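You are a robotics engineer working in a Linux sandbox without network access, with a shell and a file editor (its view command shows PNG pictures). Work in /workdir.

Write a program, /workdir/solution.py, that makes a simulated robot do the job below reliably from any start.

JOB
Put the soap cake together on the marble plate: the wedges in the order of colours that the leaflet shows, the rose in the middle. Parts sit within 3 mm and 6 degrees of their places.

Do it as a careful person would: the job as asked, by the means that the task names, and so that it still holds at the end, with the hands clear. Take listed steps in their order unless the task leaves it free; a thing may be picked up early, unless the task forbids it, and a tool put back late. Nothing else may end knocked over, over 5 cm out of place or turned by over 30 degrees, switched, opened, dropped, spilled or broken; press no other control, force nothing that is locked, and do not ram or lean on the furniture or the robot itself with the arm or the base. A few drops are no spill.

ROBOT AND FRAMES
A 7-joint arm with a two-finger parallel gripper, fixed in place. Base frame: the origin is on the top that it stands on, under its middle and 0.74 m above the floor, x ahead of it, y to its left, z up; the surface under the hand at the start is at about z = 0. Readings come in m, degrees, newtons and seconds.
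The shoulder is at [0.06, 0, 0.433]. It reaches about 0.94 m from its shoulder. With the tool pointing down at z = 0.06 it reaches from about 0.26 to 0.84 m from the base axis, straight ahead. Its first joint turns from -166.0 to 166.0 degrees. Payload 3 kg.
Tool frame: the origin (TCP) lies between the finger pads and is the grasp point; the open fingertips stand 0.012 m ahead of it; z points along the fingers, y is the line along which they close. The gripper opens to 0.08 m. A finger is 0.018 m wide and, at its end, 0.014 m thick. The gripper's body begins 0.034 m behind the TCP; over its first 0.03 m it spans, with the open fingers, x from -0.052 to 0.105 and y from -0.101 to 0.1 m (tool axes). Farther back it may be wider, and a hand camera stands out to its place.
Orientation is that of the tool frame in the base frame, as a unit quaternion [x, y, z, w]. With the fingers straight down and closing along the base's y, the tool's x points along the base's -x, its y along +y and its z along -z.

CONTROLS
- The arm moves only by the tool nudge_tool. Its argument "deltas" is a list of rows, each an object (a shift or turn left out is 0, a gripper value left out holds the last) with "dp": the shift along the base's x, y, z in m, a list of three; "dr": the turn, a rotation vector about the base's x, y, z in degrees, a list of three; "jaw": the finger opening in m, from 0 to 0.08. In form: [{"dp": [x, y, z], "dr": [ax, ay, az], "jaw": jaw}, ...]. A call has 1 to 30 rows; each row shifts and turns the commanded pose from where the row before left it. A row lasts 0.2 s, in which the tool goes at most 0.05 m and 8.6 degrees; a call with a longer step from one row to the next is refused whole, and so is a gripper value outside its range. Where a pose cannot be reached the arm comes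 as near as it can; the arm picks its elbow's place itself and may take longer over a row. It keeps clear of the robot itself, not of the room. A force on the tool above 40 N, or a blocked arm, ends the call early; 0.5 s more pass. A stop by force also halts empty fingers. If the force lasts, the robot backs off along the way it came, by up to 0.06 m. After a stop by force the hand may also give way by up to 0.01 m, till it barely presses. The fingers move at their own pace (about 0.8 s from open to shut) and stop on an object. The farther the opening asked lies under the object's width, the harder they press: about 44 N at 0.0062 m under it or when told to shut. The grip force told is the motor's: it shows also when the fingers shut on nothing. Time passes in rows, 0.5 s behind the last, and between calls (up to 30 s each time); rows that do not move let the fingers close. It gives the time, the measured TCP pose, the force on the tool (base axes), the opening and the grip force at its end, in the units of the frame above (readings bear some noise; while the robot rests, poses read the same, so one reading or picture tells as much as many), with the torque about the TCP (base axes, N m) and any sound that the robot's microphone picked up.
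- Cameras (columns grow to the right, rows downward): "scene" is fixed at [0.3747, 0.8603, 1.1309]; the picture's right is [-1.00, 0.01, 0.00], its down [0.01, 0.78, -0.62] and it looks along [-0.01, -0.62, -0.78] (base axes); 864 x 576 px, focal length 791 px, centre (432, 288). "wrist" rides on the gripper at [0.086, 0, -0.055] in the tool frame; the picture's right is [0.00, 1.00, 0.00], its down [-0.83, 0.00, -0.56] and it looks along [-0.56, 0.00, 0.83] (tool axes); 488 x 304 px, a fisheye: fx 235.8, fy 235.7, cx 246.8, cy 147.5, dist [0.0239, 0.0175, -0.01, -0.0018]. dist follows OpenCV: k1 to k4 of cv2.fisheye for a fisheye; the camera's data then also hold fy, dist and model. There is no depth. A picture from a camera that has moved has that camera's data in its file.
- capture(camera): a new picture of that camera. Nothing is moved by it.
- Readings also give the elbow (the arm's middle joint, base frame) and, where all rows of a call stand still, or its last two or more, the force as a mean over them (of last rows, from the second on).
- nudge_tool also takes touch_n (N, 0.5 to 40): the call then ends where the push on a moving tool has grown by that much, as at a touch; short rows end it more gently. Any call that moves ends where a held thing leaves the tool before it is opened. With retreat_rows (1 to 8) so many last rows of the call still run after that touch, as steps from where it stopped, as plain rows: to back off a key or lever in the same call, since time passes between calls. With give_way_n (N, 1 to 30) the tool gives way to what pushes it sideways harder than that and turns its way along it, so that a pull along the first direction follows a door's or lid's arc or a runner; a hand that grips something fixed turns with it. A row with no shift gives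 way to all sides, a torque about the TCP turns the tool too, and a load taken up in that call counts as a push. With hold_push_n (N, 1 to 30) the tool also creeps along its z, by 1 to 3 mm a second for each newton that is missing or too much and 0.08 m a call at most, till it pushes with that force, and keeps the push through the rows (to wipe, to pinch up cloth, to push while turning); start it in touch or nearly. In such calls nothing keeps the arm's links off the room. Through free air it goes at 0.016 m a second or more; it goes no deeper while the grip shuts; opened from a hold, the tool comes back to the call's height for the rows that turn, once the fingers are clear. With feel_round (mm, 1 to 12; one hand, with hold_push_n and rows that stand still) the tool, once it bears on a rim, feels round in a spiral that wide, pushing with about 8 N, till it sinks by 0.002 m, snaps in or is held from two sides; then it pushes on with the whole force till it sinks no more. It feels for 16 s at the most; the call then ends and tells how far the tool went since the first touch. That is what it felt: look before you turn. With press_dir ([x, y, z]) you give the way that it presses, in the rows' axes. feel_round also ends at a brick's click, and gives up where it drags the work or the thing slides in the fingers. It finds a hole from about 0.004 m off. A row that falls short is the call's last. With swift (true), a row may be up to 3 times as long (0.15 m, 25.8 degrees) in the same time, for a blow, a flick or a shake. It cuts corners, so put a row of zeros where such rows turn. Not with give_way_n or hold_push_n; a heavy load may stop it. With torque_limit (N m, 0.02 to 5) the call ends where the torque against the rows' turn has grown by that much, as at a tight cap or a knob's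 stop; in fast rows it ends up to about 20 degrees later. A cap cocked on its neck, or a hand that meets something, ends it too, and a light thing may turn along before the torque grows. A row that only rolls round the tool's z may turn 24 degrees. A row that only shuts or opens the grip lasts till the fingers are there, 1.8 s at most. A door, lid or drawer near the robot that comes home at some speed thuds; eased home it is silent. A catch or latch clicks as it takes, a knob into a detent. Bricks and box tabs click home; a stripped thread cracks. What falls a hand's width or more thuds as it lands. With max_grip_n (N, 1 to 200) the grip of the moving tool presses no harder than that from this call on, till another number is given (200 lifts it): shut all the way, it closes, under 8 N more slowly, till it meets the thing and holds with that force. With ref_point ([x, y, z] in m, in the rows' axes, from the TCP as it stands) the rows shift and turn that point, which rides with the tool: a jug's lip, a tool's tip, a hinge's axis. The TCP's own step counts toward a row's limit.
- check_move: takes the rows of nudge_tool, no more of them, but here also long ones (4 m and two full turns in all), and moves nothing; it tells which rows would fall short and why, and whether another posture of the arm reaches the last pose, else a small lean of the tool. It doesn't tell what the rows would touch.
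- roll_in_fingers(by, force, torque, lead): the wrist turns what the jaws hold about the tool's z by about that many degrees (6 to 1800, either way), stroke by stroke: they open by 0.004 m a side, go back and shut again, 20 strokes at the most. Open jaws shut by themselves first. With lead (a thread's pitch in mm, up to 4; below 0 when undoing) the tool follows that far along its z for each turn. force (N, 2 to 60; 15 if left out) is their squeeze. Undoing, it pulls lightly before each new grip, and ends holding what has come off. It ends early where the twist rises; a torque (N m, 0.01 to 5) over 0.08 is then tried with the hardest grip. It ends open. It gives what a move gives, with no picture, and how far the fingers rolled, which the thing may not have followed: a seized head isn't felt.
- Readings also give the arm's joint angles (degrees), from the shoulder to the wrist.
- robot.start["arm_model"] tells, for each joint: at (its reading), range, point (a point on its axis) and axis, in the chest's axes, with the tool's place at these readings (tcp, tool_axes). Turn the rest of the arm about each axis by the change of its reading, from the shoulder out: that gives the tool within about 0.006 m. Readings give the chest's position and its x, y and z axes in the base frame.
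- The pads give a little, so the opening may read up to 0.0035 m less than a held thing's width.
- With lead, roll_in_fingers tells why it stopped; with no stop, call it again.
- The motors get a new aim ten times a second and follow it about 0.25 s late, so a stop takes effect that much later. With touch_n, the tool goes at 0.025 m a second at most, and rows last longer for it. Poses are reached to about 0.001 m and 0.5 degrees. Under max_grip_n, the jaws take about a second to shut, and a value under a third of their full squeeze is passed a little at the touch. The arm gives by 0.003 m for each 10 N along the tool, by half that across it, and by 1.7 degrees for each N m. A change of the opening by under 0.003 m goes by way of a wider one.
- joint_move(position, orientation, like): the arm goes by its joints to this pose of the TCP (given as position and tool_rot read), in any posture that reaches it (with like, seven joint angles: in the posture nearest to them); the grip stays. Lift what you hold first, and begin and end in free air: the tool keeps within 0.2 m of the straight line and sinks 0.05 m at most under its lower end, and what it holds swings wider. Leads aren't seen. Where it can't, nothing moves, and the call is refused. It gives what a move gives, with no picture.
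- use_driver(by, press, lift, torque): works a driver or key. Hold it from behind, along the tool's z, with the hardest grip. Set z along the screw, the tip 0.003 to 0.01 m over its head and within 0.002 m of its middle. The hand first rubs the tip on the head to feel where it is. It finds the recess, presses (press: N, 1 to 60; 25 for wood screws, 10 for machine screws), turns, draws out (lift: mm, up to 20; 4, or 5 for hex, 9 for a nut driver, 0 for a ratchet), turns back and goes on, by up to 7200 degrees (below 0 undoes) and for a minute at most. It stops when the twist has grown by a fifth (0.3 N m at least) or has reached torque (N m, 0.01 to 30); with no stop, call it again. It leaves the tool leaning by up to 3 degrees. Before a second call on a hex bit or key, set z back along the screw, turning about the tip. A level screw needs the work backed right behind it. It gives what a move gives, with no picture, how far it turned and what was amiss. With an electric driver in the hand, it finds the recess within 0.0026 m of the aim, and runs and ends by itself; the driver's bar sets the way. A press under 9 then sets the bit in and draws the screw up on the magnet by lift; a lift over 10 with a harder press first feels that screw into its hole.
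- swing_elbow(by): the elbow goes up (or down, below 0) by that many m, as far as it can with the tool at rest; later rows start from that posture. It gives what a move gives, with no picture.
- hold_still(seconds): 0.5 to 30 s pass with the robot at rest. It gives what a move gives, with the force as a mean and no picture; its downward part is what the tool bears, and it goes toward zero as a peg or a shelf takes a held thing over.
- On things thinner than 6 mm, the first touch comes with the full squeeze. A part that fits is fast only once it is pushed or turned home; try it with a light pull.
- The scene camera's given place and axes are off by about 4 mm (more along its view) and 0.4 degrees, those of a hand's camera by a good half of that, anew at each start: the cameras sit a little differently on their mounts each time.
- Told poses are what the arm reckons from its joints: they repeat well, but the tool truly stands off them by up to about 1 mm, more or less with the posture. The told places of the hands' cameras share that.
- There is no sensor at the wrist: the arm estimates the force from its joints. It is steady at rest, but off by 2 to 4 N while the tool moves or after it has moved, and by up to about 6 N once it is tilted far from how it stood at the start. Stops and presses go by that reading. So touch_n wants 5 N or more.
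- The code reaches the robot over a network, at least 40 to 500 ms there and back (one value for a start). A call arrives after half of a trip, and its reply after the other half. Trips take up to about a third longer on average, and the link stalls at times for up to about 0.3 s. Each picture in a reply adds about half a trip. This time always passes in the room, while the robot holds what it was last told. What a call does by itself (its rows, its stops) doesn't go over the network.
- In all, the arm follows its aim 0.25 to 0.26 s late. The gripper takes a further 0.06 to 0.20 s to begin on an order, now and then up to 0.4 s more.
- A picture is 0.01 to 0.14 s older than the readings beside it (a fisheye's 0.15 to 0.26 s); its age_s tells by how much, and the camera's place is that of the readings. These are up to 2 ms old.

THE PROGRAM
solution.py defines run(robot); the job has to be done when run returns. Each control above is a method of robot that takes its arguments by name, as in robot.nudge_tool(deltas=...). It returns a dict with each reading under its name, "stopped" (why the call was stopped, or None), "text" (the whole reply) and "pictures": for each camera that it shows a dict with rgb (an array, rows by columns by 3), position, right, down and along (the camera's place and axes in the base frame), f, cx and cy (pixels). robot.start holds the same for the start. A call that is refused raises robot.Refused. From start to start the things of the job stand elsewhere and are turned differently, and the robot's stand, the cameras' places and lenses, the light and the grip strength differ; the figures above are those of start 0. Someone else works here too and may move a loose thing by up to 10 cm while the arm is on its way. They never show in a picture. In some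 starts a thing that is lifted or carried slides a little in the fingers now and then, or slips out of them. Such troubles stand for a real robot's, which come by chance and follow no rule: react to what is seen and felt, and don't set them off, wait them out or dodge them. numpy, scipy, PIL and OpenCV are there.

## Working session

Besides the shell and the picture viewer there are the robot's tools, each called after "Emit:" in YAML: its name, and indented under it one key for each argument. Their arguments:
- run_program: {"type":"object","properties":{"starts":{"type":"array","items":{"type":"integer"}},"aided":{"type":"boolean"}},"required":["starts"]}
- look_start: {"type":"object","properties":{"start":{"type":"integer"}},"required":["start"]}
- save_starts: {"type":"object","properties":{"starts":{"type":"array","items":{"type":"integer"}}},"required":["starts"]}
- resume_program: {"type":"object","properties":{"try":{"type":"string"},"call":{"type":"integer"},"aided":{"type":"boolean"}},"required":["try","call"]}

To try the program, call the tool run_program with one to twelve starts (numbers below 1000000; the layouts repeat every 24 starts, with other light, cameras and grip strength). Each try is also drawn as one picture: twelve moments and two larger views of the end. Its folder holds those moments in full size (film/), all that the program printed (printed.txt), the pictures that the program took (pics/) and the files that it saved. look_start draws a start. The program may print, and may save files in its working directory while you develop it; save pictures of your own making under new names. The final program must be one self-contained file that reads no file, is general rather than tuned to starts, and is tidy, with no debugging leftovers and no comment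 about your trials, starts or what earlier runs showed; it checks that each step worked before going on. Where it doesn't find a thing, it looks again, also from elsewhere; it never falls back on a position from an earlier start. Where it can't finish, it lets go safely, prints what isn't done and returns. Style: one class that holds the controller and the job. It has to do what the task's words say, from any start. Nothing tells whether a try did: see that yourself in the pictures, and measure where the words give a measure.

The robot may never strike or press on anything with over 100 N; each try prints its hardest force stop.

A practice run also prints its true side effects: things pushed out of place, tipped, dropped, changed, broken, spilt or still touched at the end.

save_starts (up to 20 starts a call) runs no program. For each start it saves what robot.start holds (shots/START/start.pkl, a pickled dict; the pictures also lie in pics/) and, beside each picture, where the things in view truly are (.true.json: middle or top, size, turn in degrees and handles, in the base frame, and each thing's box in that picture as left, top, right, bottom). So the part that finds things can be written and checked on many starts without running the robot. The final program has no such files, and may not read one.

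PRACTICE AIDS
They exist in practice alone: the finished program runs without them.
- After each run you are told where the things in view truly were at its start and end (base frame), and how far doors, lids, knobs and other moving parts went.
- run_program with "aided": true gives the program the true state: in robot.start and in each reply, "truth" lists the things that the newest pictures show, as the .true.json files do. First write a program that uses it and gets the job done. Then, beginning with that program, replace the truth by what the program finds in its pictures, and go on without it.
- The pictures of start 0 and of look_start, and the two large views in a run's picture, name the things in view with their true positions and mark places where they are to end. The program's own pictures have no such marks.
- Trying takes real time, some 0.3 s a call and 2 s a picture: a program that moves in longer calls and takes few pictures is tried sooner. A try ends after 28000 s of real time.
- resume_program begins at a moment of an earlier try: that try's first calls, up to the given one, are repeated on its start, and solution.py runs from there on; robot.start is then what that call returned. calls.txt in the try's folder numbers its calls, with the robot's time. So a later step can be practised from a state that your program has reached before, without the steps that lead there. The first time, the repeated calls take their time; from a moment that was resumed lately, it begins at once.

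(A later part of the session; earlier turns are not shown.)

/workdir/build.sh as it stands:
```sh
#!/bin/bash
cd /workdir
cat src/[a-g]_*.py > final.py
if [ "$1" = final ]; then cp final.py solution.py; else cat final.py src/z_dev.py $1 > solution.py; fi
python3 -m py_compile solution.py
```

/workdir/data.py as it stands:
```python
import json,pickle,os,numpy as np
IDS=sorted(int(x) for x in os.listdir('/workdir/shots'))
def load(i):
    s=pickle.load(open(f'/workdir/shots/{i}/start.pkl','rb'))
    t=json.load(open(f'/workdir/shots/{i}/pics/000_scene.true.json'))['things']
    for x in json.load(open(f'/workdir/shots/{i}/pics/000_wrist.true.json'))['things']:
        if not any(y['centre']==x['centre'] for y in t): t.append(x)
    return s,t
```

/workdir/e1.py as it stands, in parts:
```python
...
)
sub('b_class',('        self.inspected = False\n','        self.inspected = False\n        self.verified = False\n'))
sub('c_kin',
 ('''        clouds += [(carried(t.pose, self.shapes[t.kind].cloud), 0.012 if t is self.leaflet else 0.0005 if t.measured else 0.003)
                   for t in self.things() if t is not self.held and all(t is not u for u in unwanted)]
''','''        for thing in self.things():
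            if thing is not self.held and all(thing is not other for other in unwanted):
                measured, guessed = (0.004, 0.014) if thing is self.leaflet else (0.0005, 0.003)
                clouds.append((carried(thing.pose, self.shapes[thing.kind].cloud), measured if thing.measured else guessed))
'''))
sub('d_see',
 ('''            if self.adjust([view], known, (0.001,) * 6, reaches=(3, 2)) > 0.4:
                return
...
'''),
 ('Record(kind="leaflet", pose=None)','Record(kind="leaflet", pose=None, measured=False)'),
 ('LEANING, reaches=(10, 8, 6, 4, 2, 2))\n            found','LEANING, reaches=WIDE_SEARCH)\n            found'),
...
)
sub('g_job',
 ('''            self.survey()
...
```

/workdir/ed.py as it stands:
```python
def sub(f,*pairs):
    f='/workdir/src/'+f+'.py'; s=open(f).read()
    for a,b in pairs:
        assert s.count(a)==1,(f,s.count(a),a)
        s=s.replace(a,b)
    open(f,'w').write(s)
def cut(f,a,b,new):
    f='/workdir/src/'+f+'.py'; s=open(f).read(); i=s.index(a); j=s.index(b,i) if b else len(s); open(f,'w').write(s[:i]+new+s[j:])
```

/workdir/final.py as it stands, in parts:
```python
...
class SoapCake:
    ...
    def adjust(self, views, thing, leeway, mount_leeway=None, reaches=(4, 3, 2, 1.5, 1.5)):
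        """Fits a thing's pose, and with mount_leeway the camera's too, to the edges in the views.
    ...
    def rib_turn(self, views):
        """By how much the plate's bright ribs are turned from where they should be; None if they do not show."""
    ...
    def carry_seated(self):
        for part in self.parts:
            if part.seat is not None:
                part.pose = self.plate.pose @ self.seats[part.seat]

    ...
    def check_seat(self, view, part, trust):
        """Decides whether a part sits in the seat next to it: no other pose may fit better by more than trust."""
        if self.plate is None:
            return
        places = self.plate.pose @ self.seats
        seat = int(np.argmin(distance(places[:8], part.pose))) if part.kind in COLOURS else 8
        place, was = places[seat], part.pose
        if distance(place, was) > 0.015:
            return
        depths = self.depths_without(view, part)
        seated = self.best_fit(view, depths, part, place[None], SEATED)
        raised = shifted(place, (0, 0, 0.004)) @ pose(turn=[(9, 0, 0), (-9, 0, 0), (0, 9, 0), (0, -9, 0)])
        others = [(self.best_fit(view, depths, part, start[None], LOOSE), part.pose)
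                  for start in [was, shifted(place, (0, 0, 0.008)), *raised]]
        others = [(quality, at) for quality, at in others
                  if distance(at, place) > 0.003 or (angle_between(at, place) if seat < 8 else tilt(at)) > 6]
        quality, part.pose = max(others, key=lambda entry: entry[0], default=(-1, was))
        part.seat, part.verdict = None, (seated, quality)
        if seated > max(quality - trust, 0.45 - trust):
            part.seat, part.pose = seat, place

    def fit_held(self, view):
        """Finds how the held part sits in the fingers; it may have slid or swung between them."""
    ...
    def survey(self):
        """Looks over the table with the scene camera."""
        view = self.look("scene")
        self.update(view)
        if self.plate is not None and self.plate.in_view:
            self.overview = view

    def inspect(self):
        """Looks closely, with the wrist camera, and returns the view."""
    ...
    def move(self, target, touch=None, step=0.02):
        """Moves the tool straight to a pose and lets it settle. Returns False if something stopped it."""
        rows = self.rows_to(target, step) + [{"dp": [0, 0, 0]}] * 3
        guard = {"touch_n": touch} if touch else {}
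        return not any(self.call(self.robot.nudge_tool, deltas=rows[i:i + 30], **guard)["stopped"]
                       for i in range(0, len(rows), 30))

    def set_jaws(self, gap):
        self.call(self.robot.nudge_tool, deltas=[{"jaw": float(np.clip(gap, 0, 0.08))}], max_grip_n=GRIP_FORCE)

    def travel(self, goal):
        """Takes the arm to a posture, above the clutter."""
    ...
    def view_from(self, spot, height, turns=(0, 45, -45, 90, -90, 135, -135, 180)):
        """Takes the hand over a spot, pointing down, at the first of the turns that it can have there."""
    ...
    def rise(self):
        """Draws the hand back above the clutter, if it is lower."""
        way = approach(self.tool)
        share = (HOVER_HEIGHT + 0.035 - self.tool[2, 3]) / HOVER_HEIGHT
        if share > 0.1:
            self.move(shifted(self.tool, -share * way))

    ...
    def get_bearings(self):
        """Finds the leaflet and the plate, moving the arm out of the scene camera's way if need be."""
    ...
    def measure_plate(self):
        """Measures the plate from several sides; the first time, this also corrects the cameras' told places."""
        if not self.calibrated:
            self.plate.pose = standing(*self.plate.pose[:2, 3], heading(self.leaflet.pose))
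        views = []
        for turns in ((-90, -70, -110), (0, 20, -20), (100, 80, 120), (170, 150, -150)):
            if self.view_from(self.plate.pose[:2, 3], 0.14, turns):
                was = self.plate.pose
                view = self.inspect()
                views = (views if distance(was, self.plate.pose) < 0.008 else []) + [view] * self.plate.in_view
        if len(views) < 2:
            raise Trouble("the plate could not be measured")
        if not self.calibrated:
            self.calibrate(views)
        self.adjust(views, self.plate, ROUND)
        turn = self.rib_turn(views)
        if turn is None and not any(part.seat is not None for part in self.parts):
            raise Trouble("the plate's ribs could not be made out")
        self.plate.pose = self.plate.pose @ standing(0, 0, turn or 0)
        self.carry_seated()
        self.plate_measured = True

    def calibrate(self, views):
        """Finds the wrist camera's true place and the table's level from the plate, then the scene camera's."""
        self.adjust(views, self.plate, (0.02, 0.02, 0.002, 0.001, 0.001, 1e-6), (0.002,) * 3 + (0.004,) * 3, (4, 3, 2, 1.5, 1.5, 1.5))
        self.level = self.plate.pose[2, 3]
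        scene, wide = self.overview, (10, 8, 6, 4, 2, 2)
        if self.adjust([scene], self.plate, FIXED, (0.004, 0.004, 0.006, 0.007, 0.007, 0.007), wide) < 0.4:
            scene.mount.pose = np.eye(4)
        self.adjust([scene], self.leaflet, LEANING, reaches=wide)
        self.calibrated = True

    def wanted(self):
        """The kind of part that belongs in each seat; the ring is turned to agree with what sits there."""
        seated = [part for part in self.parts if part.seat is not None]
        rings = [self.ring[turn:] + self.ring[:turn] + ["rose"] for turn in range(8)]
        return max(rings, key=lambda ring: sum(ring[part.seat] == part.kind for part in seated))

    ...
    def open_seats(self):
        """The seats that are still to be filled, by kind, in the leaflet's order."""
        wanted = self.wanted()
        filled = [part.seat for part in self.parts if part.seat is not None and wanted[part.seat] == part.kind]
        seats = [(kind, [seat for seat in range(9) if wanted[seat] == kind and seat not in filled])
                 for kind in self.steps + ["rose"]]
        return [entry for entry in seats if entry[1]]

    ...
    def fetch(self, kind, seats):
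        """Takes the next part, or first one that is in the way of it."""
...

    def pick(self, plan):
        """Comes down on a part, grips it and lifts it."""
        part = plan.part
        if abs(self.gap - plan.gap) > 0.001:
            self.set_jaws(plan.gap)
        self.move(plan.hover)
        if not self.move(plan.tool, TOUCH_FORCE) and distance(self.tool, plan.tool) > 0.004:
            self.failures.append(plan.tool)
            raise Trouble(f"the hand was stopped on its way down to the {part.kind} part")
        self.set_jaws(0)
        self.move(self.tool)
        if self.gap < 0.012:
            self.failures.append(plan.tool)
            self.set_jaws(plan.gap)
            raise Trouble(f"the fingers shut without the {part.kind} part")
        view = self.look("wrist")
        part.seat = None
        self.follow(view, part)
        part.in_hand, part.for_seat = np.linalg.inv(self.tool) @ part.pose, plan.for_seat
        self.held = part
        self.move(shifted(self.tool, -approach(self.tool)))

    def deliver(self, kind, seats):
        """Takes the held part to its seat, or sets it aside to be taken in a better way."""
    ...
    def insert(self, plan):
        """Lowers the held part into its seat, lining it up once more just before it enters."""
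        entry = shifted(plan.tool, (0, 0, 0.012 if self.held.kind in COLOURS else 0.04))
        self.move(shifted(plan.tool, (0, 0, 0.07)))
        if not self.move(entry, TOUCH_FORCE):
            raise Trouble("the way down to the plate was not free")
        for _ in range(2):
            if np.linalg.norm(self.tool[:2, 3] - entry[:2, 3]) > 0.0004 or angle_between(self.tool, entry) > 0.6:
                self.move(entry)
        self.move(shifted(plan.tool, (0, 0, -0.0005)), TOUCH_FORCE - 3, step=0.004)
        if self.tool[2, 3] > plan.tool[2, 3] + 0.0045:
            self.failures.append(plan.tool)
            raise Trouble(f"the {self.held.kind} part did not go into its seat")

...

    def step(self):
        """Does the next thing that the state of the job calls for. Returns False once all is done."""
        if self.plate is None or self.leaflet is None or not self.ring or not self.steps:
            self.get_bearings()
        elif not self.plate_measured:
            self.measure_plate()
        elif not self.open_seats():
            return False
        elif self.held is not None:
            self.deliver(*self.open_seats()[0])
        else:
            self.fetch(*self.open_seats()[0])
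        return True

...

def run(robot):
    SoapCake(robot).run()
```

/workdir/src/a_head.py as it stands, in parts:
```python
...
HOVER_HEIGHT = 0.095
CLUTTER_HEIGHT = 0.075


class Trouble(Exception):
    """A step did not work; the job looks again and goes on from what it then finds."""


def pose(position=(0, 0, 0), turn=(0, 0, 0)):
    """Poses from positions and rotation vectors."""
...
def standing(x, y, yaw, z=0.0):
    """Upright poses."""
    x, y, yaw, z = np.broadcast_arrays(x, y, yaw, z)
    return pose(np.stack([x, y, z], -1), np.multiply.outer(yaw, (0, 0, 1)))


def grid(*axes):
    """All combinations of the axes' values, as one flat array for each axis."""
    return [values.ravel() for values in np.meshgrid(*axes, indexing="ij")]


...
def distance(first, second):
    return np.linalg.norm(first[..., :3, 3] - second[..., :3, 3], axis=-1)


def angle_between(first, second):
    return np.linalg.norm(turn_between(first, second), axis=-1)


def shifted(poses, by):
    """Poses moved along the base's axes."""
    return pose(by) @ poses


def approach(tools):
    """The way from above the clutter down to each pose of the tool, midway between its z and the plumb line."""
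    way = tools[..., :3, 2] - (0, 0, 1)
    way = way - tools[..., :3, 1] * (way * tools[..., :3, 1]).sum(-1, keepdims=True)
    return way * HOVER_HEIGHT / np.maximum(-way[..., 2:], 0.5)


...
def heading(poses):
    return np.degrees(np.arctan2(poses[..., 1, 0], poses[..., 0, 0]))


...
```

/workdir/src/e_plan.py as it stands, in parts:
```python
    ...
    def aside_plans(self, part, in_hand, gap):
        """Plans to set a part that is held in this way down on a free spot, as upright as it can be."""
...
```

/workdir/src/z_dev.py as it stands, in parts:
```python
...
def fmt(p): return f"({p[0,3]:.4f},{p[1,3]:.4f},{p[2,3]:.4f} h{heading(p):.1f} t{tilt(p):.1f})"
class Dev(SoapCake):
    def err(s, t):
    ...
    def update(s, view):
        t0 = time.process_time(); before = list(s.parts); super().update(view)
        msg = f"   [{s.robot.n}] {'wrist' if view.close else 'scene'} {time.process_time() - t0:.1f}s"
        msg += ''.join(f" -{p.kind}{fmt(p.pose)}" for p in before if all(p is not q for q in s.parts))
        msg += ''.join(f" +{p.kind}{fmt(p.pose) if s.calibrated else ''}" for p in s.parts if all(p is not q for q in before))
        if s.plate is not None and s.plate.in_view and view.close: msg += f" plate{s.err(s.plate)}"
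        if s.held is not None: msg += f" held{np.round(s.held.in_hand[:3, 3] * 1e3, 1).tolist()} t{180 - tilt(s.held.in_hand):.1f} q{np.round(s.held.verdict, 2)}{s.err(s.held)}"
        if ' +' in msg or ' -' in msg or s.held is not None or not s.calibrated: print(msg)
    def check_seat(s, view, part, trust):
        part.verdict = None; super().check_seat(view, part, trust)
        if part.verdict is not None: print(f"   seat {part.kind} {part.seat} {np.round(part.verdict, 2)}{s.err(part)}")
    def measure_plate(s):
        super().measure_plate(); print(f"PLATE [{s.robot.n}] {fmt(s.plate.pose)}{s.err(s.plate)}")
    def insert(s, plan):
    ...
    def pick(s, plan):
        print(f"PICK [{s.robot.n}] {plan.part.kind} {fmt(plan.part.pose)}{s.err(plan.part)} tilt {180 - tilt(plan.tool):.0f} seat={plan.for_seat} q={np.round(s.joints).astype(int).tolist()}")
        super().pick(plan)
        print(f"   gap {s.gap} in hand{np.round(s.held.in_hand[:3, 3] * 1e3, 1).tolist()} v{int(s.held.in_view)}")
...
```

```bash
cd /workdir && python3 - <<'E'
s=open('e1.py').read()
s=s[:s.index("sub('g_job'")].replace('pose=None, measured=False)','pose=None, measured=False, view=view)')
exec(s)
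cut('g_job','        if not self.calibrated:\n            self.calibrate(views)','    def wanted(','''        if not self.calibrated:
            self.adjust(views, self.plate, (0.02, 0.02, 0.002, 0.001, 0.001, 1e-6), (0.002,) * 3 + (0.004,) * 3,
                        reaches=(4, 3, 2, 1.5, 1.5, 1.5))
            self.level, self.calibrated = self.plate.pose[2, 3], True
        self.adjust(views, self.plate, ROUND)
        turn = self.rib_turn(views)
        if turn is None and not any(part.seat is not None for part in self.parts):
            raise Trouble("the plate's ribs could not be made out")
        self.plate.pose = self.plate.pose @ standing(0, 0, turn or 0)
        self.carry_seated()
        self.plate_measured = True
        if not self.leaflet.measured:
            self.measure_leaflet(views)

    def measure_leaflet(self, views):
        """Measures the leaflet in close views, and from it corrects the scene camera's told place."""
        leaflet = self.leaflet
        stood, found = leaflet.pose, []
        for x, y in zip(*grid((0, -0.012, 0.012), (0, -0.012, 0.012))):
            leaflet.pose = standing(*stood[:2, 3] + (x, y), heading(stood), self.level + LEAFLET_FOOT)
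            found.append((self.adjust(views, leaflet, LEANING, reaches=WIDE_SEARCH), leaflet.pose))
        support, leaflet.pose = max(found + [(0.6, stood)], key=lambda entry: entry[0])
        leaflet.measured = support > 0.6
        if leaflet.measured:
            mount = self.mounts["scene"].pose
            if self.adjust([leaflet.view], leaflet, FIXED, (0.004, 0.004, 0.006) + (0.007,) * 3, WIDE_SEARCH) < 0.5:
                self.mounts["scene"].pose = mount

''')
sub('g_job',
 ('''        """Measures the plate from several sides; the first time, this also corrects the cameras' told places."""''',
  '''        """Measures the plate from several sides; the first time, also the wrist camera's place and the table's level."""'''),
 ('''        self.move(plan.hover)
        if not self.move(plan.tool, TOUCH_FORCE) and distance(self.tool, plan.tool) > 0.004:
            self.failures.append(plan.tool)
            raise Trouble(f"the hand was stopped on its way down to the {part.kind} part")
        self.set_jaws(0)
''','''        self.verified = False
        self.move(plan.hover)
        planned = part.pose
        self.descend(shifted(plan.tool, -0.45 * approach(plan.tool)), plan)
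        self.inspect()
        turned = angle_between(planned, part.pose) if part.kind in COLOURS else 0
        if not part.in_view or distance(planned, part.pose) > 0.003 or turned > 5:
            raise Trouble(f"the {part.kind} part is no longer where it was")
        self.descend(plan.tool, plan)
        self.set_jaws(0)
'''),
 ('''    def pick(self, plan):''','''    def descend(self, target, plan):
        """Goes down gently to a pose on the way of a plan."""
        if not self.move(target, TOUCH_FORCE) and distance(self.tool, target) > 0.004:
            self.failures.append(plan.tool)
            raise Trouble("the hand was stopped on its way down")

    def pick(self, plan):'''),
 ('''        if not self.move(entry, TOUCH_FORCE):
            raise Trouble("the way down to the plate was not free")
''','''        self.descend(entry, plan)
'''),
)
cut('g_job','    def step(self):','def run(robot):','''    def verify(self):
        """Looks at the finished cake from two sides; a part that does not sit right counts as loose again."""
        borne_out = []
        for turns in ((0, 30, -30, 60, -60, 90, -90), (180, 150, -150, 120, -120, 90, -90)):
            if self.view_from(self.plate.pose[:2, 3], 0.15, turns):
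                view = self.inspect()
                for part in self.parts:
                    if part.seat is not None and all(part is not other for other in borne_out):
                        seat, at = part.seat, part.pose
                        self.check_seat(view, part, 0.2)
                        borne_out += [part] * (part.seat == seat)
                        part.seat, part.pose, part.doubt = seat, at, part.pose
        self.verified = True

    def step(self):
        """Does the next thing that the state of the job calls for."""
        if self.plate is None or self.leaflet is None or not self.ring or not self.steps:
            self.get_bearings()
        elif not self.plate_measured and self.held is None:
            self.measure_plate()
        elif not self.open_seats():
            self.verify()
        elif self.held is not None:
            self.deliver(*self.open_seats()[0])
        else:
            self.fetch(*self.open_seats()[0])

    def left_to_do(self):
        """The kinds of the parts that are not in their seats, one entry for each part."""
        if self.ring is None or self.steps is None:
            return [kind for kind, count in COUNTS.items() for _ in range(count)]
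        return [kind for kind, seats in self.open_seats() for _ in seats]

    def withdraw(self):
        """Sets down whatever the hand still holds and takes the hand well clear of the table."""
        self.rise()
        if self.held is not None:
            gap = self.gap + 2 * FINGER_ROOM
            plan = next(filter(self.has_route, self.aside_plans(self.held, self.held.in_hand, gap)), None)
            if plan is not None:
                self.travel(plan.joints)
            self.move(shifted(self.tool, (0, 0, 0.015 - self.tool[2, 3])) if plan is None else plan.tool, TOUCH_FORCE)
            self.held = None
            self.set_jaws(gap)
            self.rise()
        self.move(shifted(self.tool, (0, 0, max(0.22 - self.tool[2, 3], 0))))

    def run(self):
        """Works step by step; after a step that fails it draws back, looks again and goes on from there."""
        fewest, steps, troubles, shaken = len(self.seats), 0, 0, False
        while not (self.verified and not self.left_to_do()) and steps < MOST_STEPS and troubles < MOST_TROUBLES:
            steps += 1
            try:
                if shaken:
                    shaken = False
                    self.rise()
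                    self.survey()
                    self.inspect()
                self.step()
            except Trouble as trouble:
                print(f"Looking again: {trouble}.")
                troubles, shaken = troubles + 1, True
            if len(self.left_to_do()) < fewest:
                fewest, steps, troubles = len(self.left_to_do()), 0, 0
        try:
            self.withdraw()
        except Trouble as trouble:
            print(f"The hand could not be taken clear: {trouble}.")
        if self.left_to_do():
            print(f"Not done: these parts are not in their places: {', '.join(self.left_to_do())}.")
        else:
            print("The cake is put together." if self.verified else "Not done: the finished cake could not be checked.")


''')
sub('a_head',('CLUTTER_HEIGHT = 0.075\n','''CLUTTER_HEIGHT = 0.075

# The job gives up after so many steps, or failed steps, in which no further part got into its seat.
MOST_STEPS = 60
MOST_TROUBLES = 10
'''))
E
```

```text
(no output)
```

```bash
cd /workdir && python3 - <<'E'
from ed import *
cut('g_job','    def verify(self):','    def step(self):','''    def verify(self):
        """Looks at the finished cake from two sides; a part that sits right in neither view counts as loose."""
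        views = [self.inspect() for turns in ((0, 30, -30, 60, -60, 90, -90), (180, 150, -150, 120, -120))
                 if self.view_from(self.plate.pose[:2, 3], 0.15, turns)]
        if not views:
            raise Trouble("the hand could not get over the cake to check it")
        self.verified = all([any(self.check_seat(view, part, 0.2) for view in views) for part in self.parts])

''')
sub('g_job',('not self.plate_measured and self.held is None:','not self.plate_measured:'))
sub('d_see',
 ('''        if self.plate is None:
            return
        places''','''        if self.plate is None:
            return False
        places'''),
 ('''        if distance(place, was) > 0.015:
            return
''','''        if distance(place, was) > 0.015:
            return False
'''),
 ('''            part.seat, part.pose = seat, place
''','''            part.seat, part.pose = seat, place
        return part.seat is not None
'''))
sub('z_dev',
 ('''part.verdict = None; super().check_seat(view, part, trust)
        if part.verdict is not None: print(f"   seat {part.kind} {part.seat} {np.round(part.verdict, 2)}{s.err(part)}")''',
  '''part.verdict = None; r = super().check_seat(view, part, trust)
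        if part.verdict is not None: print(f"   seat {part.kind} {part.seat} {np.round(part.verdict, 2)}{s.err(part)}")
        return r'''),
 ('''{fmt(s.plate.pose)}{s.err(s.plate)}")''','''{fmt(s.plate.pose)}{s.err(s.plate)} leaflet {s.leaflet.measured} {s.lerr()}")
    def lerr(s):
        T = s.robot.start.get('truth'); T = T['things'] if isinstance(T, dict) else T
        for L in [x for x in T or [] if 'leaflet' in x['name']]:
            d = np.linalg.inv(standing(*L['centre'][:2], L['yaw']) @ pose((0, -0.0965, 0))) @ s.leaflet.pose
            return np.round(d[:3, 3] * 1e3, 1), round(float(heading(d)), 1)'''),
 ("seat={plan.for_seat} q=","seat={plan.for_seat} open {plan.gap:.3f} q="),
 ("        if s.plate is not None and s.plate.in_view and view.close: msg += f\" plate{s.err(s.plate)}\"\n",""),
 ("if ' +' in msg or ' -' in msg or s.held is not None or not s.calibrated: print(msg)","if ' +' in msg or ' -' in msg or s.held is not None: print(msg)"),
)
E
./build.sh && python3 off2.py 0 2 3 2>&1 | cut -c1-150
```

```text
0 init 0.2 survey 2.5 leaflet True plate True missing [] True False
    pink [0.18 0.06] ASIDE tilt 50 phi 8 [-0. -0. 35.] [ -2  17   4 162  19  51   2] 0.6s route 2 0.0s
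    purple [ 0.17 -0.18] seat tilt 0 phi -60 [ 8. -0. 58.] [-74  12  32 163 140  -9 -91] 0.2s route 2 0.0s
    yellow [0.77 0.06] seat tilt 0 phi 75 [ 8.  0. 58.] [ 27  54 -29  85  31  49  99] 0.5s route 4 0.4s
2 init 0.2 survey 2.3 leaflet True plate True missing ['pink'] True True
    black [0.9  0.16] ASIDE tilt 40 phi 98 [ 6. -0. 61.] [  6  64   3  76 -19   1  15] 0.5s route 2 0.0s
3 init 0.2 survey 2.3 leaflet True plate True missing [] True True
    purple [ 0.82 -0.22] ASIDE tilt 10 phi 0 [-0.  0. 33.] [-13  63  -4  67   9  40 -20] 0.4s route 2 0.0s
    purple [ 0.09 -0.24] seat tilt 0 phi 180 [ 8. -0. 58.] [-105   16   34  156  140  -14  115] 0.3s route 2 0.0s
```

Emit:
run_program:
  starts: [0,5]
  aided: true

```text
start 0: the program ran to its end; ended at 270 s after 151 calls; force stops 0; side effects: cake wedge is still touched; picture: runs/014_start0/film.png
truly, at the start (base frame, m): marble plate middle [0.397, 0.016, 0.012], turned -135.0 degrees; pink soap wedge middle [0.181, 0.058, 0.029], turned 64.0 degrees; purple soap wedge middle [0.57, 0.097, 0.029], turned -139.0 degrees; yellow soap wedge middle [0.292, 0.192, 0.029], turned 123.0 degrees; black soap wedge middle [0.676, 0.275, 0.029], turned -78.0 degrees; pink soap wedge middle [0.478, 0.152, 0.029], turned 134.0 degrees; purple soap wedge middle [0.168, -0.177, 0.029], turned 58.0 degrees; yellow soap wedge middle [0.768, 0.063, 0.029], turned -96.0 degrees; black soap wedge middle [0.271, -0.226, 0.029], turned 153.0 degrees; soap rose middle [0.43, 0.297, 0.036], turned 18.0 degrees; soap cake leaflet middle [0.555, -0.139, 0.133], turned -133.0 degrees
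truly, at the end (base frame, m): marble plate middle [0.397, 0.016, 0.012], turned -135.0 degrees; pink soap wedge middle [0.435, -0.02, 0.045], turned -44.0 degrees; purple soap wedge middle [0.344, 0.017, 0.045], turned -180.0 degrees; yellow soap wedge middle [0.292, 0.192, 0.029], turned 123.0 degrees; black soap wedge middle [0.676, 0.275, 0.029], turned -78.0 degrees; pink soap wedge middle [0.36, 0.053, 0.045], turned 136.0 degrees; purple soap wedge middle [0.26, -0.328, 0.149], turned -1.0 degrees; yellow soap wedge middle [0.768, 0.063, 0.029], turned -96.0 degrees; black soap wedge middle [0.271, -0.226, 0.029], turned 153.0 degrees; soap rose middle [0.43, 0.297, 0.036], turned 18.0 degrees; soap cake leaflet middle [0.555, -0.139, 0.133], turned -133.0 degrees
ink (0.0394,-0.5014,0.0018 h151.3 t0.0) err[0.4, -0.4, 1.8] 0.3d T0 tilt 0 seat=True open 0.060 q=[-92, 27, 0, 135, 0, 18, -154]
   gap 0.0479 in hand[-0.5, 0.1, 32.3] v1
   [87] wrist 0.5s held[-0.5, 0.1, 32.3] t0.0 q[0.93 0.9 ] err[-0.1, -0.5, 1.6] -0.7d T0
   in 2 off [ 0.  -0.2  0.3]
REL [92] pink (0.4346,-0.0204,0.0179 h-44.9 t0.3) F=[-0.9, -3.0, 3.4] clock 168.8
   seat pink 2 [0.86 0.65] err[-0.7, -0.2, 1.6] -0.7d T0
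PICK [101] purple (0.5708,0.0971,0.0016 h-139.3 t0.0) err[0.8, 0.1, 1.6] -0.3d T0 tilt 0 seat=True open 0.060 q=[11, 29, 0, 131, 0, 19, 60]
   gap 0.0479 in hand[-0.6, 0.0, 32.0] v1
   [113] wrist 0.9s held[-0.6, 0.0, 32.0] t0.1 q[0.93 0.9 ] err[-0.0, -0.6, 1.7] 0.5d T0
   in 7 off [-0.2 -0.2  0.1]
REL [118] purple (0.3446,0.0160,0.0181 h-179.5 t0.2) F=[0.7, -1.2, -0.6] clock 216.3
   seat purple 7 [0.89 0.58] err[1.0, -0.6, 1.9] 0.3d T0
PICK [138] purple (0.1671,-0.1773,0.0016 h57.6 t0.0) err[-0.9, -0.3, 1.6] -0.4d T0 tilt 20 seat=False open 0.062 q=[-50, 22, -25, 155, -136, -20, -198]
   gap 0.05 in hand[-16.2, -7.0, 31.2] v1
Looking again: the robot refused a move: it found no way there; nothing moved.
Traceback (most recent call last):
  File "solution.py", line 1629, in run
    job = Dev(rec); job.run()
                    ~~~~~~~^^
  File "solution.py", line 1548, in run
    self.survey()
    ~~~~~~~~~~~^^
  File "solution.py", line 1046, in survey
    self.update(view)
    ~~~~~~~~~~~^^^^^^
  File "solution.py", line 1603, in update
    if s.held is not None: msg += f" held{np.round(s.held.in_hand[:3, 3] * 1e3, 1).tolist()} t{180 - tilt(s.held.in_hand):.1f} q{np.round(s.held.verdict, 2)}{s.err(s.held)}"
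                                                                                                                                 ~~~~~~~~^^^^^^^^^^^^^^^^^^^
TypeError: unsupported operand type(s) for *: 'NoneType' and 'float'

start 5: the program ran to its end; ended at 1582 s after 544 calls; force stops 0; side effects: none; picture: runs/014_start5/film.png
truly, at the start (base frame, m): marble plate middle [0.459, 0.396, 0.012], turned 43.0 degrees; pink soap wedge middle [0.613, 0.656, 0.029], turned -89.0 degrees; purple soap wedge middle [0.369, 0.149, 0.029], turned -120.0 degrees; yellow soap wedge middle [0.632, 0.504, 0.029], turned -116.0 degrees; black soap wedge middle [0.271, 0.039, 0.029], turned -91.0 degrees; pink soap wedge middle [0.263, 0.352, 0.029], turned -126.0 degrees; purple soap wedge middle [0.61, 0.239, 0.029], turned 162.0 degrees; yellow soap wedge middle [0.339, 0.259, 0.029], turned -176.0 degrees; black soap wedge middle [0.727, 0.488, 0.029], turned -48.0 degrees; soap rose middle [0.565, 0.103, 0.036], turned 131.0 degrees; soap cake leaflet middle [0.264, 0.585, 0.133], turned 45.0 degrees
truly, at the end (base frame, m): marble plate middle [0.459, 0.396, 0.012], turned 43.0 degrees; pink soap wedge middle [0.424, 0.435, 0.045], turned 132.0 degrees; purple soap wedge middle [0.408, 0.398, 0.045], turned 178.0 degrees; yellow soap wedge middle [0.498, 0.433, 0.045], turned 43.0 degrees; black soap wedge middle [0.457, 0.344, 0.045], turned -92.0 degrees; pink soap wedge middle [0.494, 0.358, 0.045], turned -47.0 degrees; purple soap wedge middle [0.511, 0.394, 0.045], turned -3.0 degrees; yellow soap wedge middle [0.422, 0.362, 0.045], turned -137.0 degrees; black soap wedge middle [0.462, 0.448, 0.045], turned 87.0 degrees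; soap rose middle [0.55, 0.099, 0.036], turned 135.0 degrees
d[0.9, -0.0, 61.4] t0.2 q[0.8  0.77] err[0.7, 0.5, -1.7] -135.4d T0
   [464] wrist 9.6s +black(0.4475,0.3441,0.0473 h-101.0 t153.5) held[0.9, -0.0, 61.4] t0.2 q[0.82 0.78] err[0.7, 0.5, -1.7] -135.4d T0
   [467] wrist 9.7s held[0.9, -0.0, 61.4] t0.2 q[0.87 0.84] err[0.7, -0.2, -2.3] -135.1d T0
REL [469] rose (0.5497,0.1003,-0.0010 h0.3 t0.4) F=[-2.9, -2.7, -0.4] clock 1325.7
   seat black None [0.1  0.61] err[4.1, 0.6, -22.0] 22.7d T0
   seat black 5 [0.77 0.72] err[0.2, 0.7, -3.0] -0.6d T0
PICK [488] rose (0.5500,0.0997,-0.0025 h0.3 t0.0) err[-0.0, -0.3, -2.5] -135.7d T0 tilt 0 seat=True open 0.053 q=[19, 23, -7, 136, 8, 21, -130]
   gap 0.0399 in hand[0.0, -0.2, 62.2] v1
   [500] wrist 4.7s held[0.0, -0.2, 62.2] t0.2 q[0.8  0.79] err[0.0, -0.2, -2.0] -134.7d T0
   [501] scene 2.3s -black(0.4571,0.3447,0.0130 h-92.6 t0.0) held[0.0, -0.2, 62.2] t0.2 q[0.8  0.79] err[0.0, -0.2, -2.0] -134.7d T0
Looking again: the plate is not clearly where it was.
   [502] scene 2.2s held[0.0, -0.2, 62.2] t0.2 q[0.8  0.79] err[0.0, -0.2, -2.0] -134.7d T0
   seat black 5 [0.73 0.59] err[0.2, 0.7, -3.0] -0.6d T0
   [503] wrist 7.3s +black(0.4571,0.3447,0.0130 h-92.6 t0.0) held[0.0, -0.2, 62.2] t0.2 q[0.8  0.79] err[0.0, -0.2, -2.0] -134.7d T0
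   [504] scene 2.1s -black(0.4571,0.3447,0.0130 h-92.6 t0.0) held[0.0, -0.2, 62.2] t0.2 q[0.8  0.79] err[0.0, -0.2, -2.0] -134.7d T0
Looking again: the plate is not clearly where it was.
   [505] scene 2.3s held[0.0, -0.2, 62.2] t0.2 q[0.8  0.79] err[0.0, -0.2, -2.0] -134.7d T0
   [506] wrist 8.7s held[0.0, -0.2, 62.2] t0.2 q[0.81 0.79] err[0.0, -0.2, -2.0] -134.7d T0
   [509] wrist 4.0s held[0.0, -0.2, 62.2] t0.2 q[0.86 0.84] err[-0.2, 0.0, -1.9] -135.0d T0
REL [511] rose (0.5497,0.1004,-0.0008 h-0.0 t0.5) F=[-2.1, -2.5, -1.7] clock 1476.3
   [519] wrist 11.2s +black(0.4597,0.3439,0.0166 h-95.5 t3.5)
   seat black 5 [0.71 0.74] err[0.2, 0.7, -3.0] -0.6d T0
PICK [525] rose (0.5493,0.1007,-0.0021 h-0.0 t0.0) err[1.3, 0.7, -2.1] -135.0d T0 tilt 0 seat=True open 0.053 q=[8, 23, 4, 136, -4, 21, -166]
   gap 0.0384 in hand[-0.7, 0.1, 61.9] v1
   [537] wrist 5.1s held[-0.7, 0.1, 61.9] t0.3 q[0.83 0.8 ] err[0.4, 0.2, -1.8] -135.7d T0
   [538] scene 2.3s -black(0.4571,0.3447,0.0130 h-92.6 t0.0) held[-0.7, 0.1, 61.9] t0.3 q[0.83 0.8 ] err[0.4, 0.2, -1.8] -135.7d T0
Looking again: the plate is not clearly where it was.
Not done: these parts are not in their places: black, rose.
END [('black', [5]), ('rose', [8])] cpu 719 mount [ 85.1   0.  -54.8]
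```

```bash
cd /workdir && cut -c1-200 runs/014_start5/printed.txt | head -120; head -12 runs/014_start0/printed.txt | cut -c1-200
```

```text
   [2] scene 2.4s +pink +yellow +pink +purple +yellow +purple +rose +black +black
PLATE [17] (0.4599,0.3967,-0.0028 h42.4 t0.1) err[0.9, 0.7, -2.8] -0.6d T0 leaflet True (array([ 8.,  3., -3.]), -0.3)
PICK [20] pink (0.2631,0.3522,-0.0029 h-126.4 t0.0) err[0.1, 0.2, -2.9] -0.4d T0 tilt 0 seat=True open 0.060 q=[65, 20, -4, 152, 8, 8, 92]
   gap 0.0477 in hand[-1.1, -0.3, 41.2] v1
   [32] wrist 0.8s held[-1.2, -0.3, 41.0] t1.2 q[0.91 0.95] err[0.2, 0.1, -2.6] 0.2d T0
   in 6 off [ 0.1  0.7 -0.2]
REL [35] pink (0.4949,0.3586,0.0134 h-47.3 t0.2) F=[-2.5, -1.7, -0.8] clock 76.0
   seat pink 6 [0.81 0.59] err[0.6, 0.2, -2.5] -0.6d T0
PICK [42] pink (0.6152,0.6579,-0.0020 h-88.8 t0.0) err[2.2, 1.9, -2.0] 0.2d T0 tilt 40 seat=False open 0.030 q=[56, 64, -6, 77, 14, 0, -5]
Looking again: the fingers shut without the pink part.
PICK [56] pink (0.6081,0.6517,-0.0025 h-88.2 t0.0) err[1.1, 2.7, -2.5] -0.2d T0 tilt 30 seat=False open 0.062 q=[43, 65, 8, 71, 18, 17, -40]
   gap 0.0498 in hand[4.5, 7.6, 38.7] v1
   [71] wrist 1.2s held[4.7, 7.6, 38.3] t29.3 q[0.79 0.79] err[5.8, 1.5, -2.9] -1.7d T0
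REL [73] pink (0.4598,-0.0201,-0.0009 h-150.1 t0.1) F=[-3.0, -1.8, -3.0] clock 147.9
PICK [82] pink (0.4546,-0.0221,-0.0030 h-149.0 t0.0) err[0.6, -0.1, -3.0] 0.0d T0 tilt 0 seat=True open 0.060 q=[-1, 20, 0, 153, 0, 7, 65]
   gap 0.0477 in hand[-0.1, -0.3, 30.9] v1
   [95] wrist 1.2s held[-0.1, -0.3, 30.9] t0.0 q[0.92 0.89] err[-0.5, 0.5, -2.6] 0.2d T0
   in 2 off [-0.2 -0.   3. ]
REL [98] pink (0.4242,0.4351,0.0162 h132.1 t0.0) F=[-2.3, -2.6, -1.6] clock 200.6
   seat pink 2 [0.91 0.63] err[0.3, -0.1, -2.5] 0.4d T0
PICK [106] purple (0.6096,0.2385,-0.0028 h161.6 t0.0) err[-0.3, -0.5, -2.8] -0.4d T0 tilt 0 seat=True open 0.060 q=[-18, 52, 44, 108, -53, 43, -195]
   gap 0.0477 in hand[0.5, -2.5, 32.8] v1
   [118] wrist 0.6s held[0.5, -2.5, 32.8] t0.2 q[0.77 0.56 0.53 0.64] err[-1.7, 0.2, -3.1] 0.2d T0
   in 3 off [-0.7 -0.1  4.8]
Looking again: the purple part did not go into its seat.
   [123] scene 0.4s held[0.5, -2.5, 32.8] t0.2 q[0.77 0.56 0.53 0.64] err[-1.8, -0.5, -3.6] 0.2d T1
   [124] wrist 1.0s held[0.5, -2.5, 32.8] t0.2 q[0.66 0.61 0.4  0.26] err[-1.8, -0.5, -3.6] 0.2d T1
   in 3 off [-0.3 -0.4  5.3]
Looking again: the purple part did not go into its seat.
   [129] scene 0.3s held[0.5, -2.5, 32.8] t0.2 q[0.66 0.61 0.4  0.26] err[-2.0, 0.4, -4.1] -0.3d T1
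   [130] wrist 0.5s held[0.5, -2.5, 32.8] t0.2 q[0.67 0.61 0.44 0.27] err[-2.0, 0.4, -4.1] -0.3d T1
   [135] wrist 1.2s held[0.5, -2.5, 32.8] t0.2 q[0.75 0.64 0.49 0.55] err[2.4, 0.2, -3.0] -0.5d T0
   in 7 off [ 1.1 -0.7  0.5]
REL [138] purple (0.5128,0.3941,0.0141 h-2.5 t0.4) F=[1.4, -0.6, 0.4] clock 278.5
   seat purple 7 [0.88 0.83] err[0.7, 0.4, -2.7] 0.4d T0
PICK [146] purple (0.3687,0.1486,-0.0031 h-120.7 t0.1) err[-0.3, -0.4, -3.1] -0.7d T0 tilt 0 seat=True open 0.060 q=[32, 16, -2, 162, 16, 2, -135]
   gap 0.048 in hand[-1.3, -0.0, 32.3] v1
   [158] wrist 1.4s held[-1.3, -0.0, 32.3] t0.1 q[0.96 0.89] err[0.7, 1.1, -3.3] -0.4d T0
   in 3 off [0.4 0.7 0.1]
REL [161] purple (0.4081,0.3997,0.0130 h177.5 t0.1) F=[-2.3, -0.6, 0.3] clock 325.4
   seat purple 3 [0.87 0.65] err[-0.6, 0.9, -3.1] -0.6d T0
PICK [168] yellow (0.3391,0.2593,-0.0027 h-176.0 t0.1) err[0.1, 0.3, -2.7] 0.0d T0 tilt 0 seat=True open 0.060 q=[42, 19, 0, 154, -2, 6, -50]
   gap 0.0477 in hand[-0.4, -0.1, 32.2] v1
   [180] wrist 1.7s held[-0.4, -0.1, 32.2] t0.6 q[0.93 0.9 ] err[0.4, 0.9, -2.9] -0.8d T0
   in 4 off [0.1 0.7 0.5]
REL [183] yellow (0.4214,0.3623,0.0136 h-137.3 t0.2) F=[-3.2, -2.4, -1.0] clock 368.5
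   seat yellow 4 [0.93 0.68] err[-0.5, -0.5, -3.0] -0.6d T0
PICK [191] yellow (0.6316,0.5047,-0.0027 h-116.2 t0.1) err[-0.4, 0.7, -2.7] -0.2d T0 tilt 0 seat=True open 0.060 q=[45, 66, -6, 59, 7, 55, -116]
   gap 0.0477 in hand[-0.9, -0.1, 32.7] v1
   [204] wrist 1.4s held[-1.1, -0.1, 32.4] t0.1 q[0.83 0.89] err[0.5, -0.0, -2.8] -0.5d T0
   in 0 off [0.4 0.4 0.2]
REL [207] yellow (0.4982,0.4324,0.0130 h42.5 t0.2) F=[-0.2, -4.6, 1.6] clock 418.9
   seat yellow 0 [0.84 0.63] err[0.0, -1.5, -3.1] -0.6d T0
PICK [215] black (0.2714,0.0395,-0.0033 h-91.2 t0.1) err[0.4, 0.5, -3.3] -0.2d T0 tilt 0 seat=True open 0.060 q=[21, 17, 10, 161, 125, -4, -97]
   [219] wrist 0.9s -black(0.2714,0.0395,-0.0033 h-91.2 t0.1) +black(0.2656,-0.0445,-0.0033 h-93.3 t0.0)
Looking again: the black part is no longer where it was.
PICK [225] black (0.2658,-0.0444,-0.0032 h-93.3 t0.0) err[0.8, -0.4, -3.2] -0.3d T0 tilt 0 seat=True open 0.060 q=[8, 16, 0, 164, 125, 0, -114]
   gap 0.0477 in hand[-0.1, -0.1, 32.2] v1
   [239] wrist 1.7s held[-0.1, -0.1, 32.2] t0.2 q[0.91 0.9 ] err[1.1, -0.2, -3.2] 0.4d T0
   in 5 off [ 0.6 -0.1 -0.3]
REL [242] black (0.4578,0.3445,0.0132 h-92.2 t0.1) F=[-1.4, -1.5, -1.1] clock 489.7
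   seat black 5 [0.81 0.62] err[0.2, 0.6, -2.5] -0.6d T0
   [246] scene 0.6s -black(0.4572,0.3446,0.0135 h-92.6 t0.0)
PICK [250] black (0.7291,0.4897,-0.0030 h-47.9 t0.0) err[2.1, 1.7, -3.0] 0.1d T0 tilt 30 seat=False open 0.060 q=[38, 62, -1, 78, 18, 10, -20]
   [259] stopped: stopped in row 8: the held thing left the tool; the commanded pose is now the measured one F=[-0.9, -1.2, -0.7]
Looking again: the part slipped out of the fingers.
   [260] scene 2.2s +black(0.7226,0.4892,-0.0029 h-50.7 t0.0)
PICK [261] black (0.7209,0.4825,-0.0030 h-50.3 t0.0) err[1.9, 1.5, -3.0] -0.3d T0 tilt 30 seat=False open 0.060 q=[37, 62, 0, 78, 16, 10, -20]
   gap 0.0477 in hand[17.8, -0.0, 28.9] v1
   [276] wrist 10.6s held[17.8, -0.0, 28.9] t30.0 q[0.84 0.81] err[2.0, 1.0, -2.0] 0.9d T0
REL [278] black (0.4002,0.1595,-0.0008 h-59.6 t0.2) F=[-2.3, -2.6, -1.7] clock 573.3
   [287] wrist 11.7s +black(0.4715,0.3135,0.0418 h-9.7 t92.1)
   seat black 5 [0.78 0.59] err[0.2, 0.6, -2.5] -0.6d T0
PICK [293] black (0.3996,0.1589,-0.0030 h-60.0 t0.0) err[0.6, 0.9, -3.0] 0.0d T0 tilt 0 seat=True open 0.060 q=[30, 18, -2, 158, 10, 4, -12]
   gap 0.0477 in hand[-0.1, -0.3, 32.1] v1
   [305] wrist 8.7s held[0.1, -0.2, 31.2] t1.1 q[0.78 0.82] err[-0.1, 0.7, -2.5] 0.2d T0
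   [306] scene 2.0s -black(0.4572,0.3446,0.0135 h-92.6 t0.0) held[0.1, -0.2, 31.2] t1.1 q[0.78 0.82] err[-0.1, 0.7, -2.5] 0.2d T0
Looking again: the plate is not clearly where it was.
   [307] scene 2.0s held[0.1, -0.2, 31.2] t1.1 q[0.78 0.82] err[-0.1, 0.7, -2.5] 0.2d T0
   [308] wrist 17.1s held[0.1, -0.2, 31.2] t1.1 q[0.77 0.74 0.31 0.43] err[-0.1, 0.7, -2.5] 0.2d T0
   in 1 off [0.3 0.1 0.1]
REL [313] black (0.4619,0.4487,0.0135 h87.4 t0.1) F=[-2.1, -3.2, 3.3] clock 708.0
   seat black 1 [0.74 0.7 ] err[-0.4, 0.6, -2.5] 0.4d T0
   [321] wrist 7.7s +black(0.4561,0.3444,0.0123 h-92.8 t0.4)
   seat black 5 [0.83 0.75] err[-0.1, 0.7, -2.5] -0.6d T0
PICK [327] rose (0.5653,0.1028,-0.0021 h0.0 t0.0) err[0.3, -0.2, -2.1] -131.0d T0 tilt 0 seat=True open 0.053 q=[10, 26, 3, 132, -4, 23, -164]
   gap 0.039 in hand[0.2, 0.2, 62.0] v1
   [339] wrist 5.6s held[0.2, 0.2, 62.0] t0.3 q[0.84 0.8 ] err[0.4, 0.1, -1.6] -132.6d T0
   [340] scene 2.6s -black(0.4569,0.3447,0.0135 h-92.6 t0.0) held[0.2, 0.2, 62.0] t0.3 q[0.84 0.8 ] err[0.4, 0.1, -1.6] -132.6d T0
Looking again: the plate is not clearly where it was.
   [341] scene 2.4s held[0.2, 0.2, 62.0] t0.3 q[0.84 0.8 ] err[0.4, 0.1, -1.6] -132.6d T0
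   [342] wrist 7.4s +black(0.4473,0.3441,0.0473 h-101.6 t153.5) held[0.2, 0.2, 62.0] t0.3 q[0.84 0.8 ] err[0.4, 0.1, -1.6] -132.6d T0
   [345] wrist 12.8s -black(0.4473,0.3441,0.0473 h-101.6 t153.5) +black(0.4599,0.3430,0.0158 h-92.9 t2.0) held[0.2, 0.2, 62.0] t0.3 q[0.86 0.85] err[1.0, 0.6, -2.3] -131.9d T0
REL [347] rose (0.5496,0.0992,-0.0011 h0.1 t0.1) F=[-1.1, -1.0, -2.6] clock 842.8
   seat black 5 [0.74 0.66] err[-0.1, 0.7, -2.5] -0.6d T0
PICK [357] rose (0.5496,0.0992,-0.0021 h0.1 t0.0) err[0.6, 0.2, -2.1] -131.9d T0 tilt 0 seat=True open 0.053 q=[9, 24, 3, 135, -4, 22, -165]
   [366] stopped: stopped in row 8: the held thing left the tool; the commanded pose is now the measured one F=[-0.9, -1.9, -1.5]
Looking again: the part slipped out of the fingers.
   [367] scene 2.8s -black(0.4569,0.3447,0.0135 h-92.6 t0.0) +rose(0.5532,0.1141,-0.0027 h-0.0 t0.0) +black(-0.1806,0.1879,0.0212 h82.0 t90.0)
   [368] wrist 10.6s -black(-0.1806,0.1879,0.0212 h82.0 t90.0) +black(0.4616,0.3419,0.0169 h-92.7 t2.7)
   seat black 5 [0.75 0.71] err[-0.1, 0.7, -2.5] -0.6d T0
PICK [374] rose (0.5484,0.1009,-0.0022 h0.0 t0.0) err[0.4, -0.1, -2.2] -135.0d T0 tilt 0 seat=True open 0.053 q=[7, 23, 4, 137, -5, 20, -165]
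   gap 0.0387 in hand[0.0, -0.1, 61.8] v1
   [386] wrist 5.1s held[0.0, -0.1, 61.8] t0.2 q[0.82 0.76] err[0.2, 0.4, -1.7] -135.6d T0
   [387] scene 2.2s -black(0.4569,0.3447,0.0135 h-92.6 t0.0) held[0.0, -0.1, 61.8] t0.2 q[0.82 0.76] err[0.2, 0.4, -1.7] -135.6d T0
Looking again: the plate is not clearly where it was.
   [388] scene 2.2s held[0.0, -0.1, 61.8] t0.2 q[0.82 0.76] err[0.2, 0.4, -1.7] -135.6d T0
   seat black 5 [0.71 0.65] err[-0.1, 0.7, -2.5] -0.6d T0
   [389] wrist 7.0s +black(0.4569,0.3447,0.0135 h-92.6 t0.0) held[0.0, -0.1, 61.8] t0.2 q[0.8  0.76] err[0.2, 0.4, -1.7] -135.6d T0
   [390] scene 2.2s -black(0.4569,0.3447,0.0135 h-92.6 t0.0) held[0.0, -0.1, 61.8] t0.2 q[0.8  0.76] err[0.2, 0.4, -1.7] -135.6d T0
Looking again: the plate is not clearly where it was.
   [391] scene 2.2s held[0.0, -0.1, 61.8] t0.2 q[0.8  0.76] err[0.2, 0.4, -1.7] -135.6d T0
   [392] wrist 6.6s +black(0.4477,0.3440,0.0473 h-101.5 t153.5) held[0.0, -0.1, 61.8] t0.2 q[0.82 0.79] err[0.2, 0.4, -1.7] -135.6d T0
   [395] wrist 8.8s held[0.0, -0.1, 61.8] t0.2 q[0.86 0.85] err[1.0, -0.2, -2.2] -135.1d T0
REL [397] rose (0.5501,0.0996,-0.0019 h0.3 t0.3) F=[-0.7, -1.7, -2.0] clock 1031.2
Looking again: the pink part is not clearly where it was.
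   [405] scene 10.8s -black(0.4523,0.3524,0.0335 h-101.3 t94.4) +pink(0.5069,0.3587,0.0473 h-178.6 t153.4)
   seat pink 6 [0.83 0.75] err[0.7, 0.2, -2.7] -0.6d T0
   [410] wrist 7.2s +black(0.4583,0.3510,0.0224 h-93.4 t2.9)
   seat black 5 [0.72 0.73] err[0.3, 0.7, -2.7] -0.6d T0
   [2] scene 2.7s +purple +pink +purple +yellow +pink +yellow +rose +black +black
PLATE [16] (0.3973,0.0166,0.0017 h-134.7 t0.1) err[0.3, 0.6, 1.7] 0.3d T0 leaflet True (array([-9.6,  0.7,  3.6]), 0.0)
PICK [19] pink (0.4783,0.1523,0.0018 h133.8 t0.0) err[0.3, 0.3, 1.8] -0.2d T0 tilt 0 seat=True open 0.060 q=[24, 22, -3, 146, 5, 11, -27]
   gap 0.0479 in hand[-0.8, 0.1, 31.9] v1
   [31] wrist 0.8s held[-0.8, 0.1, 31.9] t0.1 q[0.87 0.85] err[0.4, 1.2, 1.9] -0.7d T0
   in 6 off [ 0.3 -0.3 -0. ]
REL [36] pink (0.3608,0.0535,0.0177 h135.4 t0.1) F=[-0.9, -1.7, 3.7] clock 68.8
   seat pink 6 [0.77 0.68] err[0.3, 0.6, 1.6] -0.7d T0
PICK [43] pink (0.1825,0.0580,0.0015 h64.1 t0.0) err[1.5, 0.0, 1.5] 0.1d T0 tilt 50 seat=False open 0.061 q=[-5, 16, 4, 162, 24, 51, 2]
   gap 0.0491 in hand[-27.3, -0.1, 22.0] v1
   [59] wrist 0.4s held[-27.7, 0.0, 24.0] t48.7 q[0.88 0.93] err[0.6, 0.2, 0.0] -0.2d T0
REL [61] pink (0.0400,-0.5004,0.0000 h150.1 t0.0) F=[1.9, 0.3, 6.4] clock 113.6
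```

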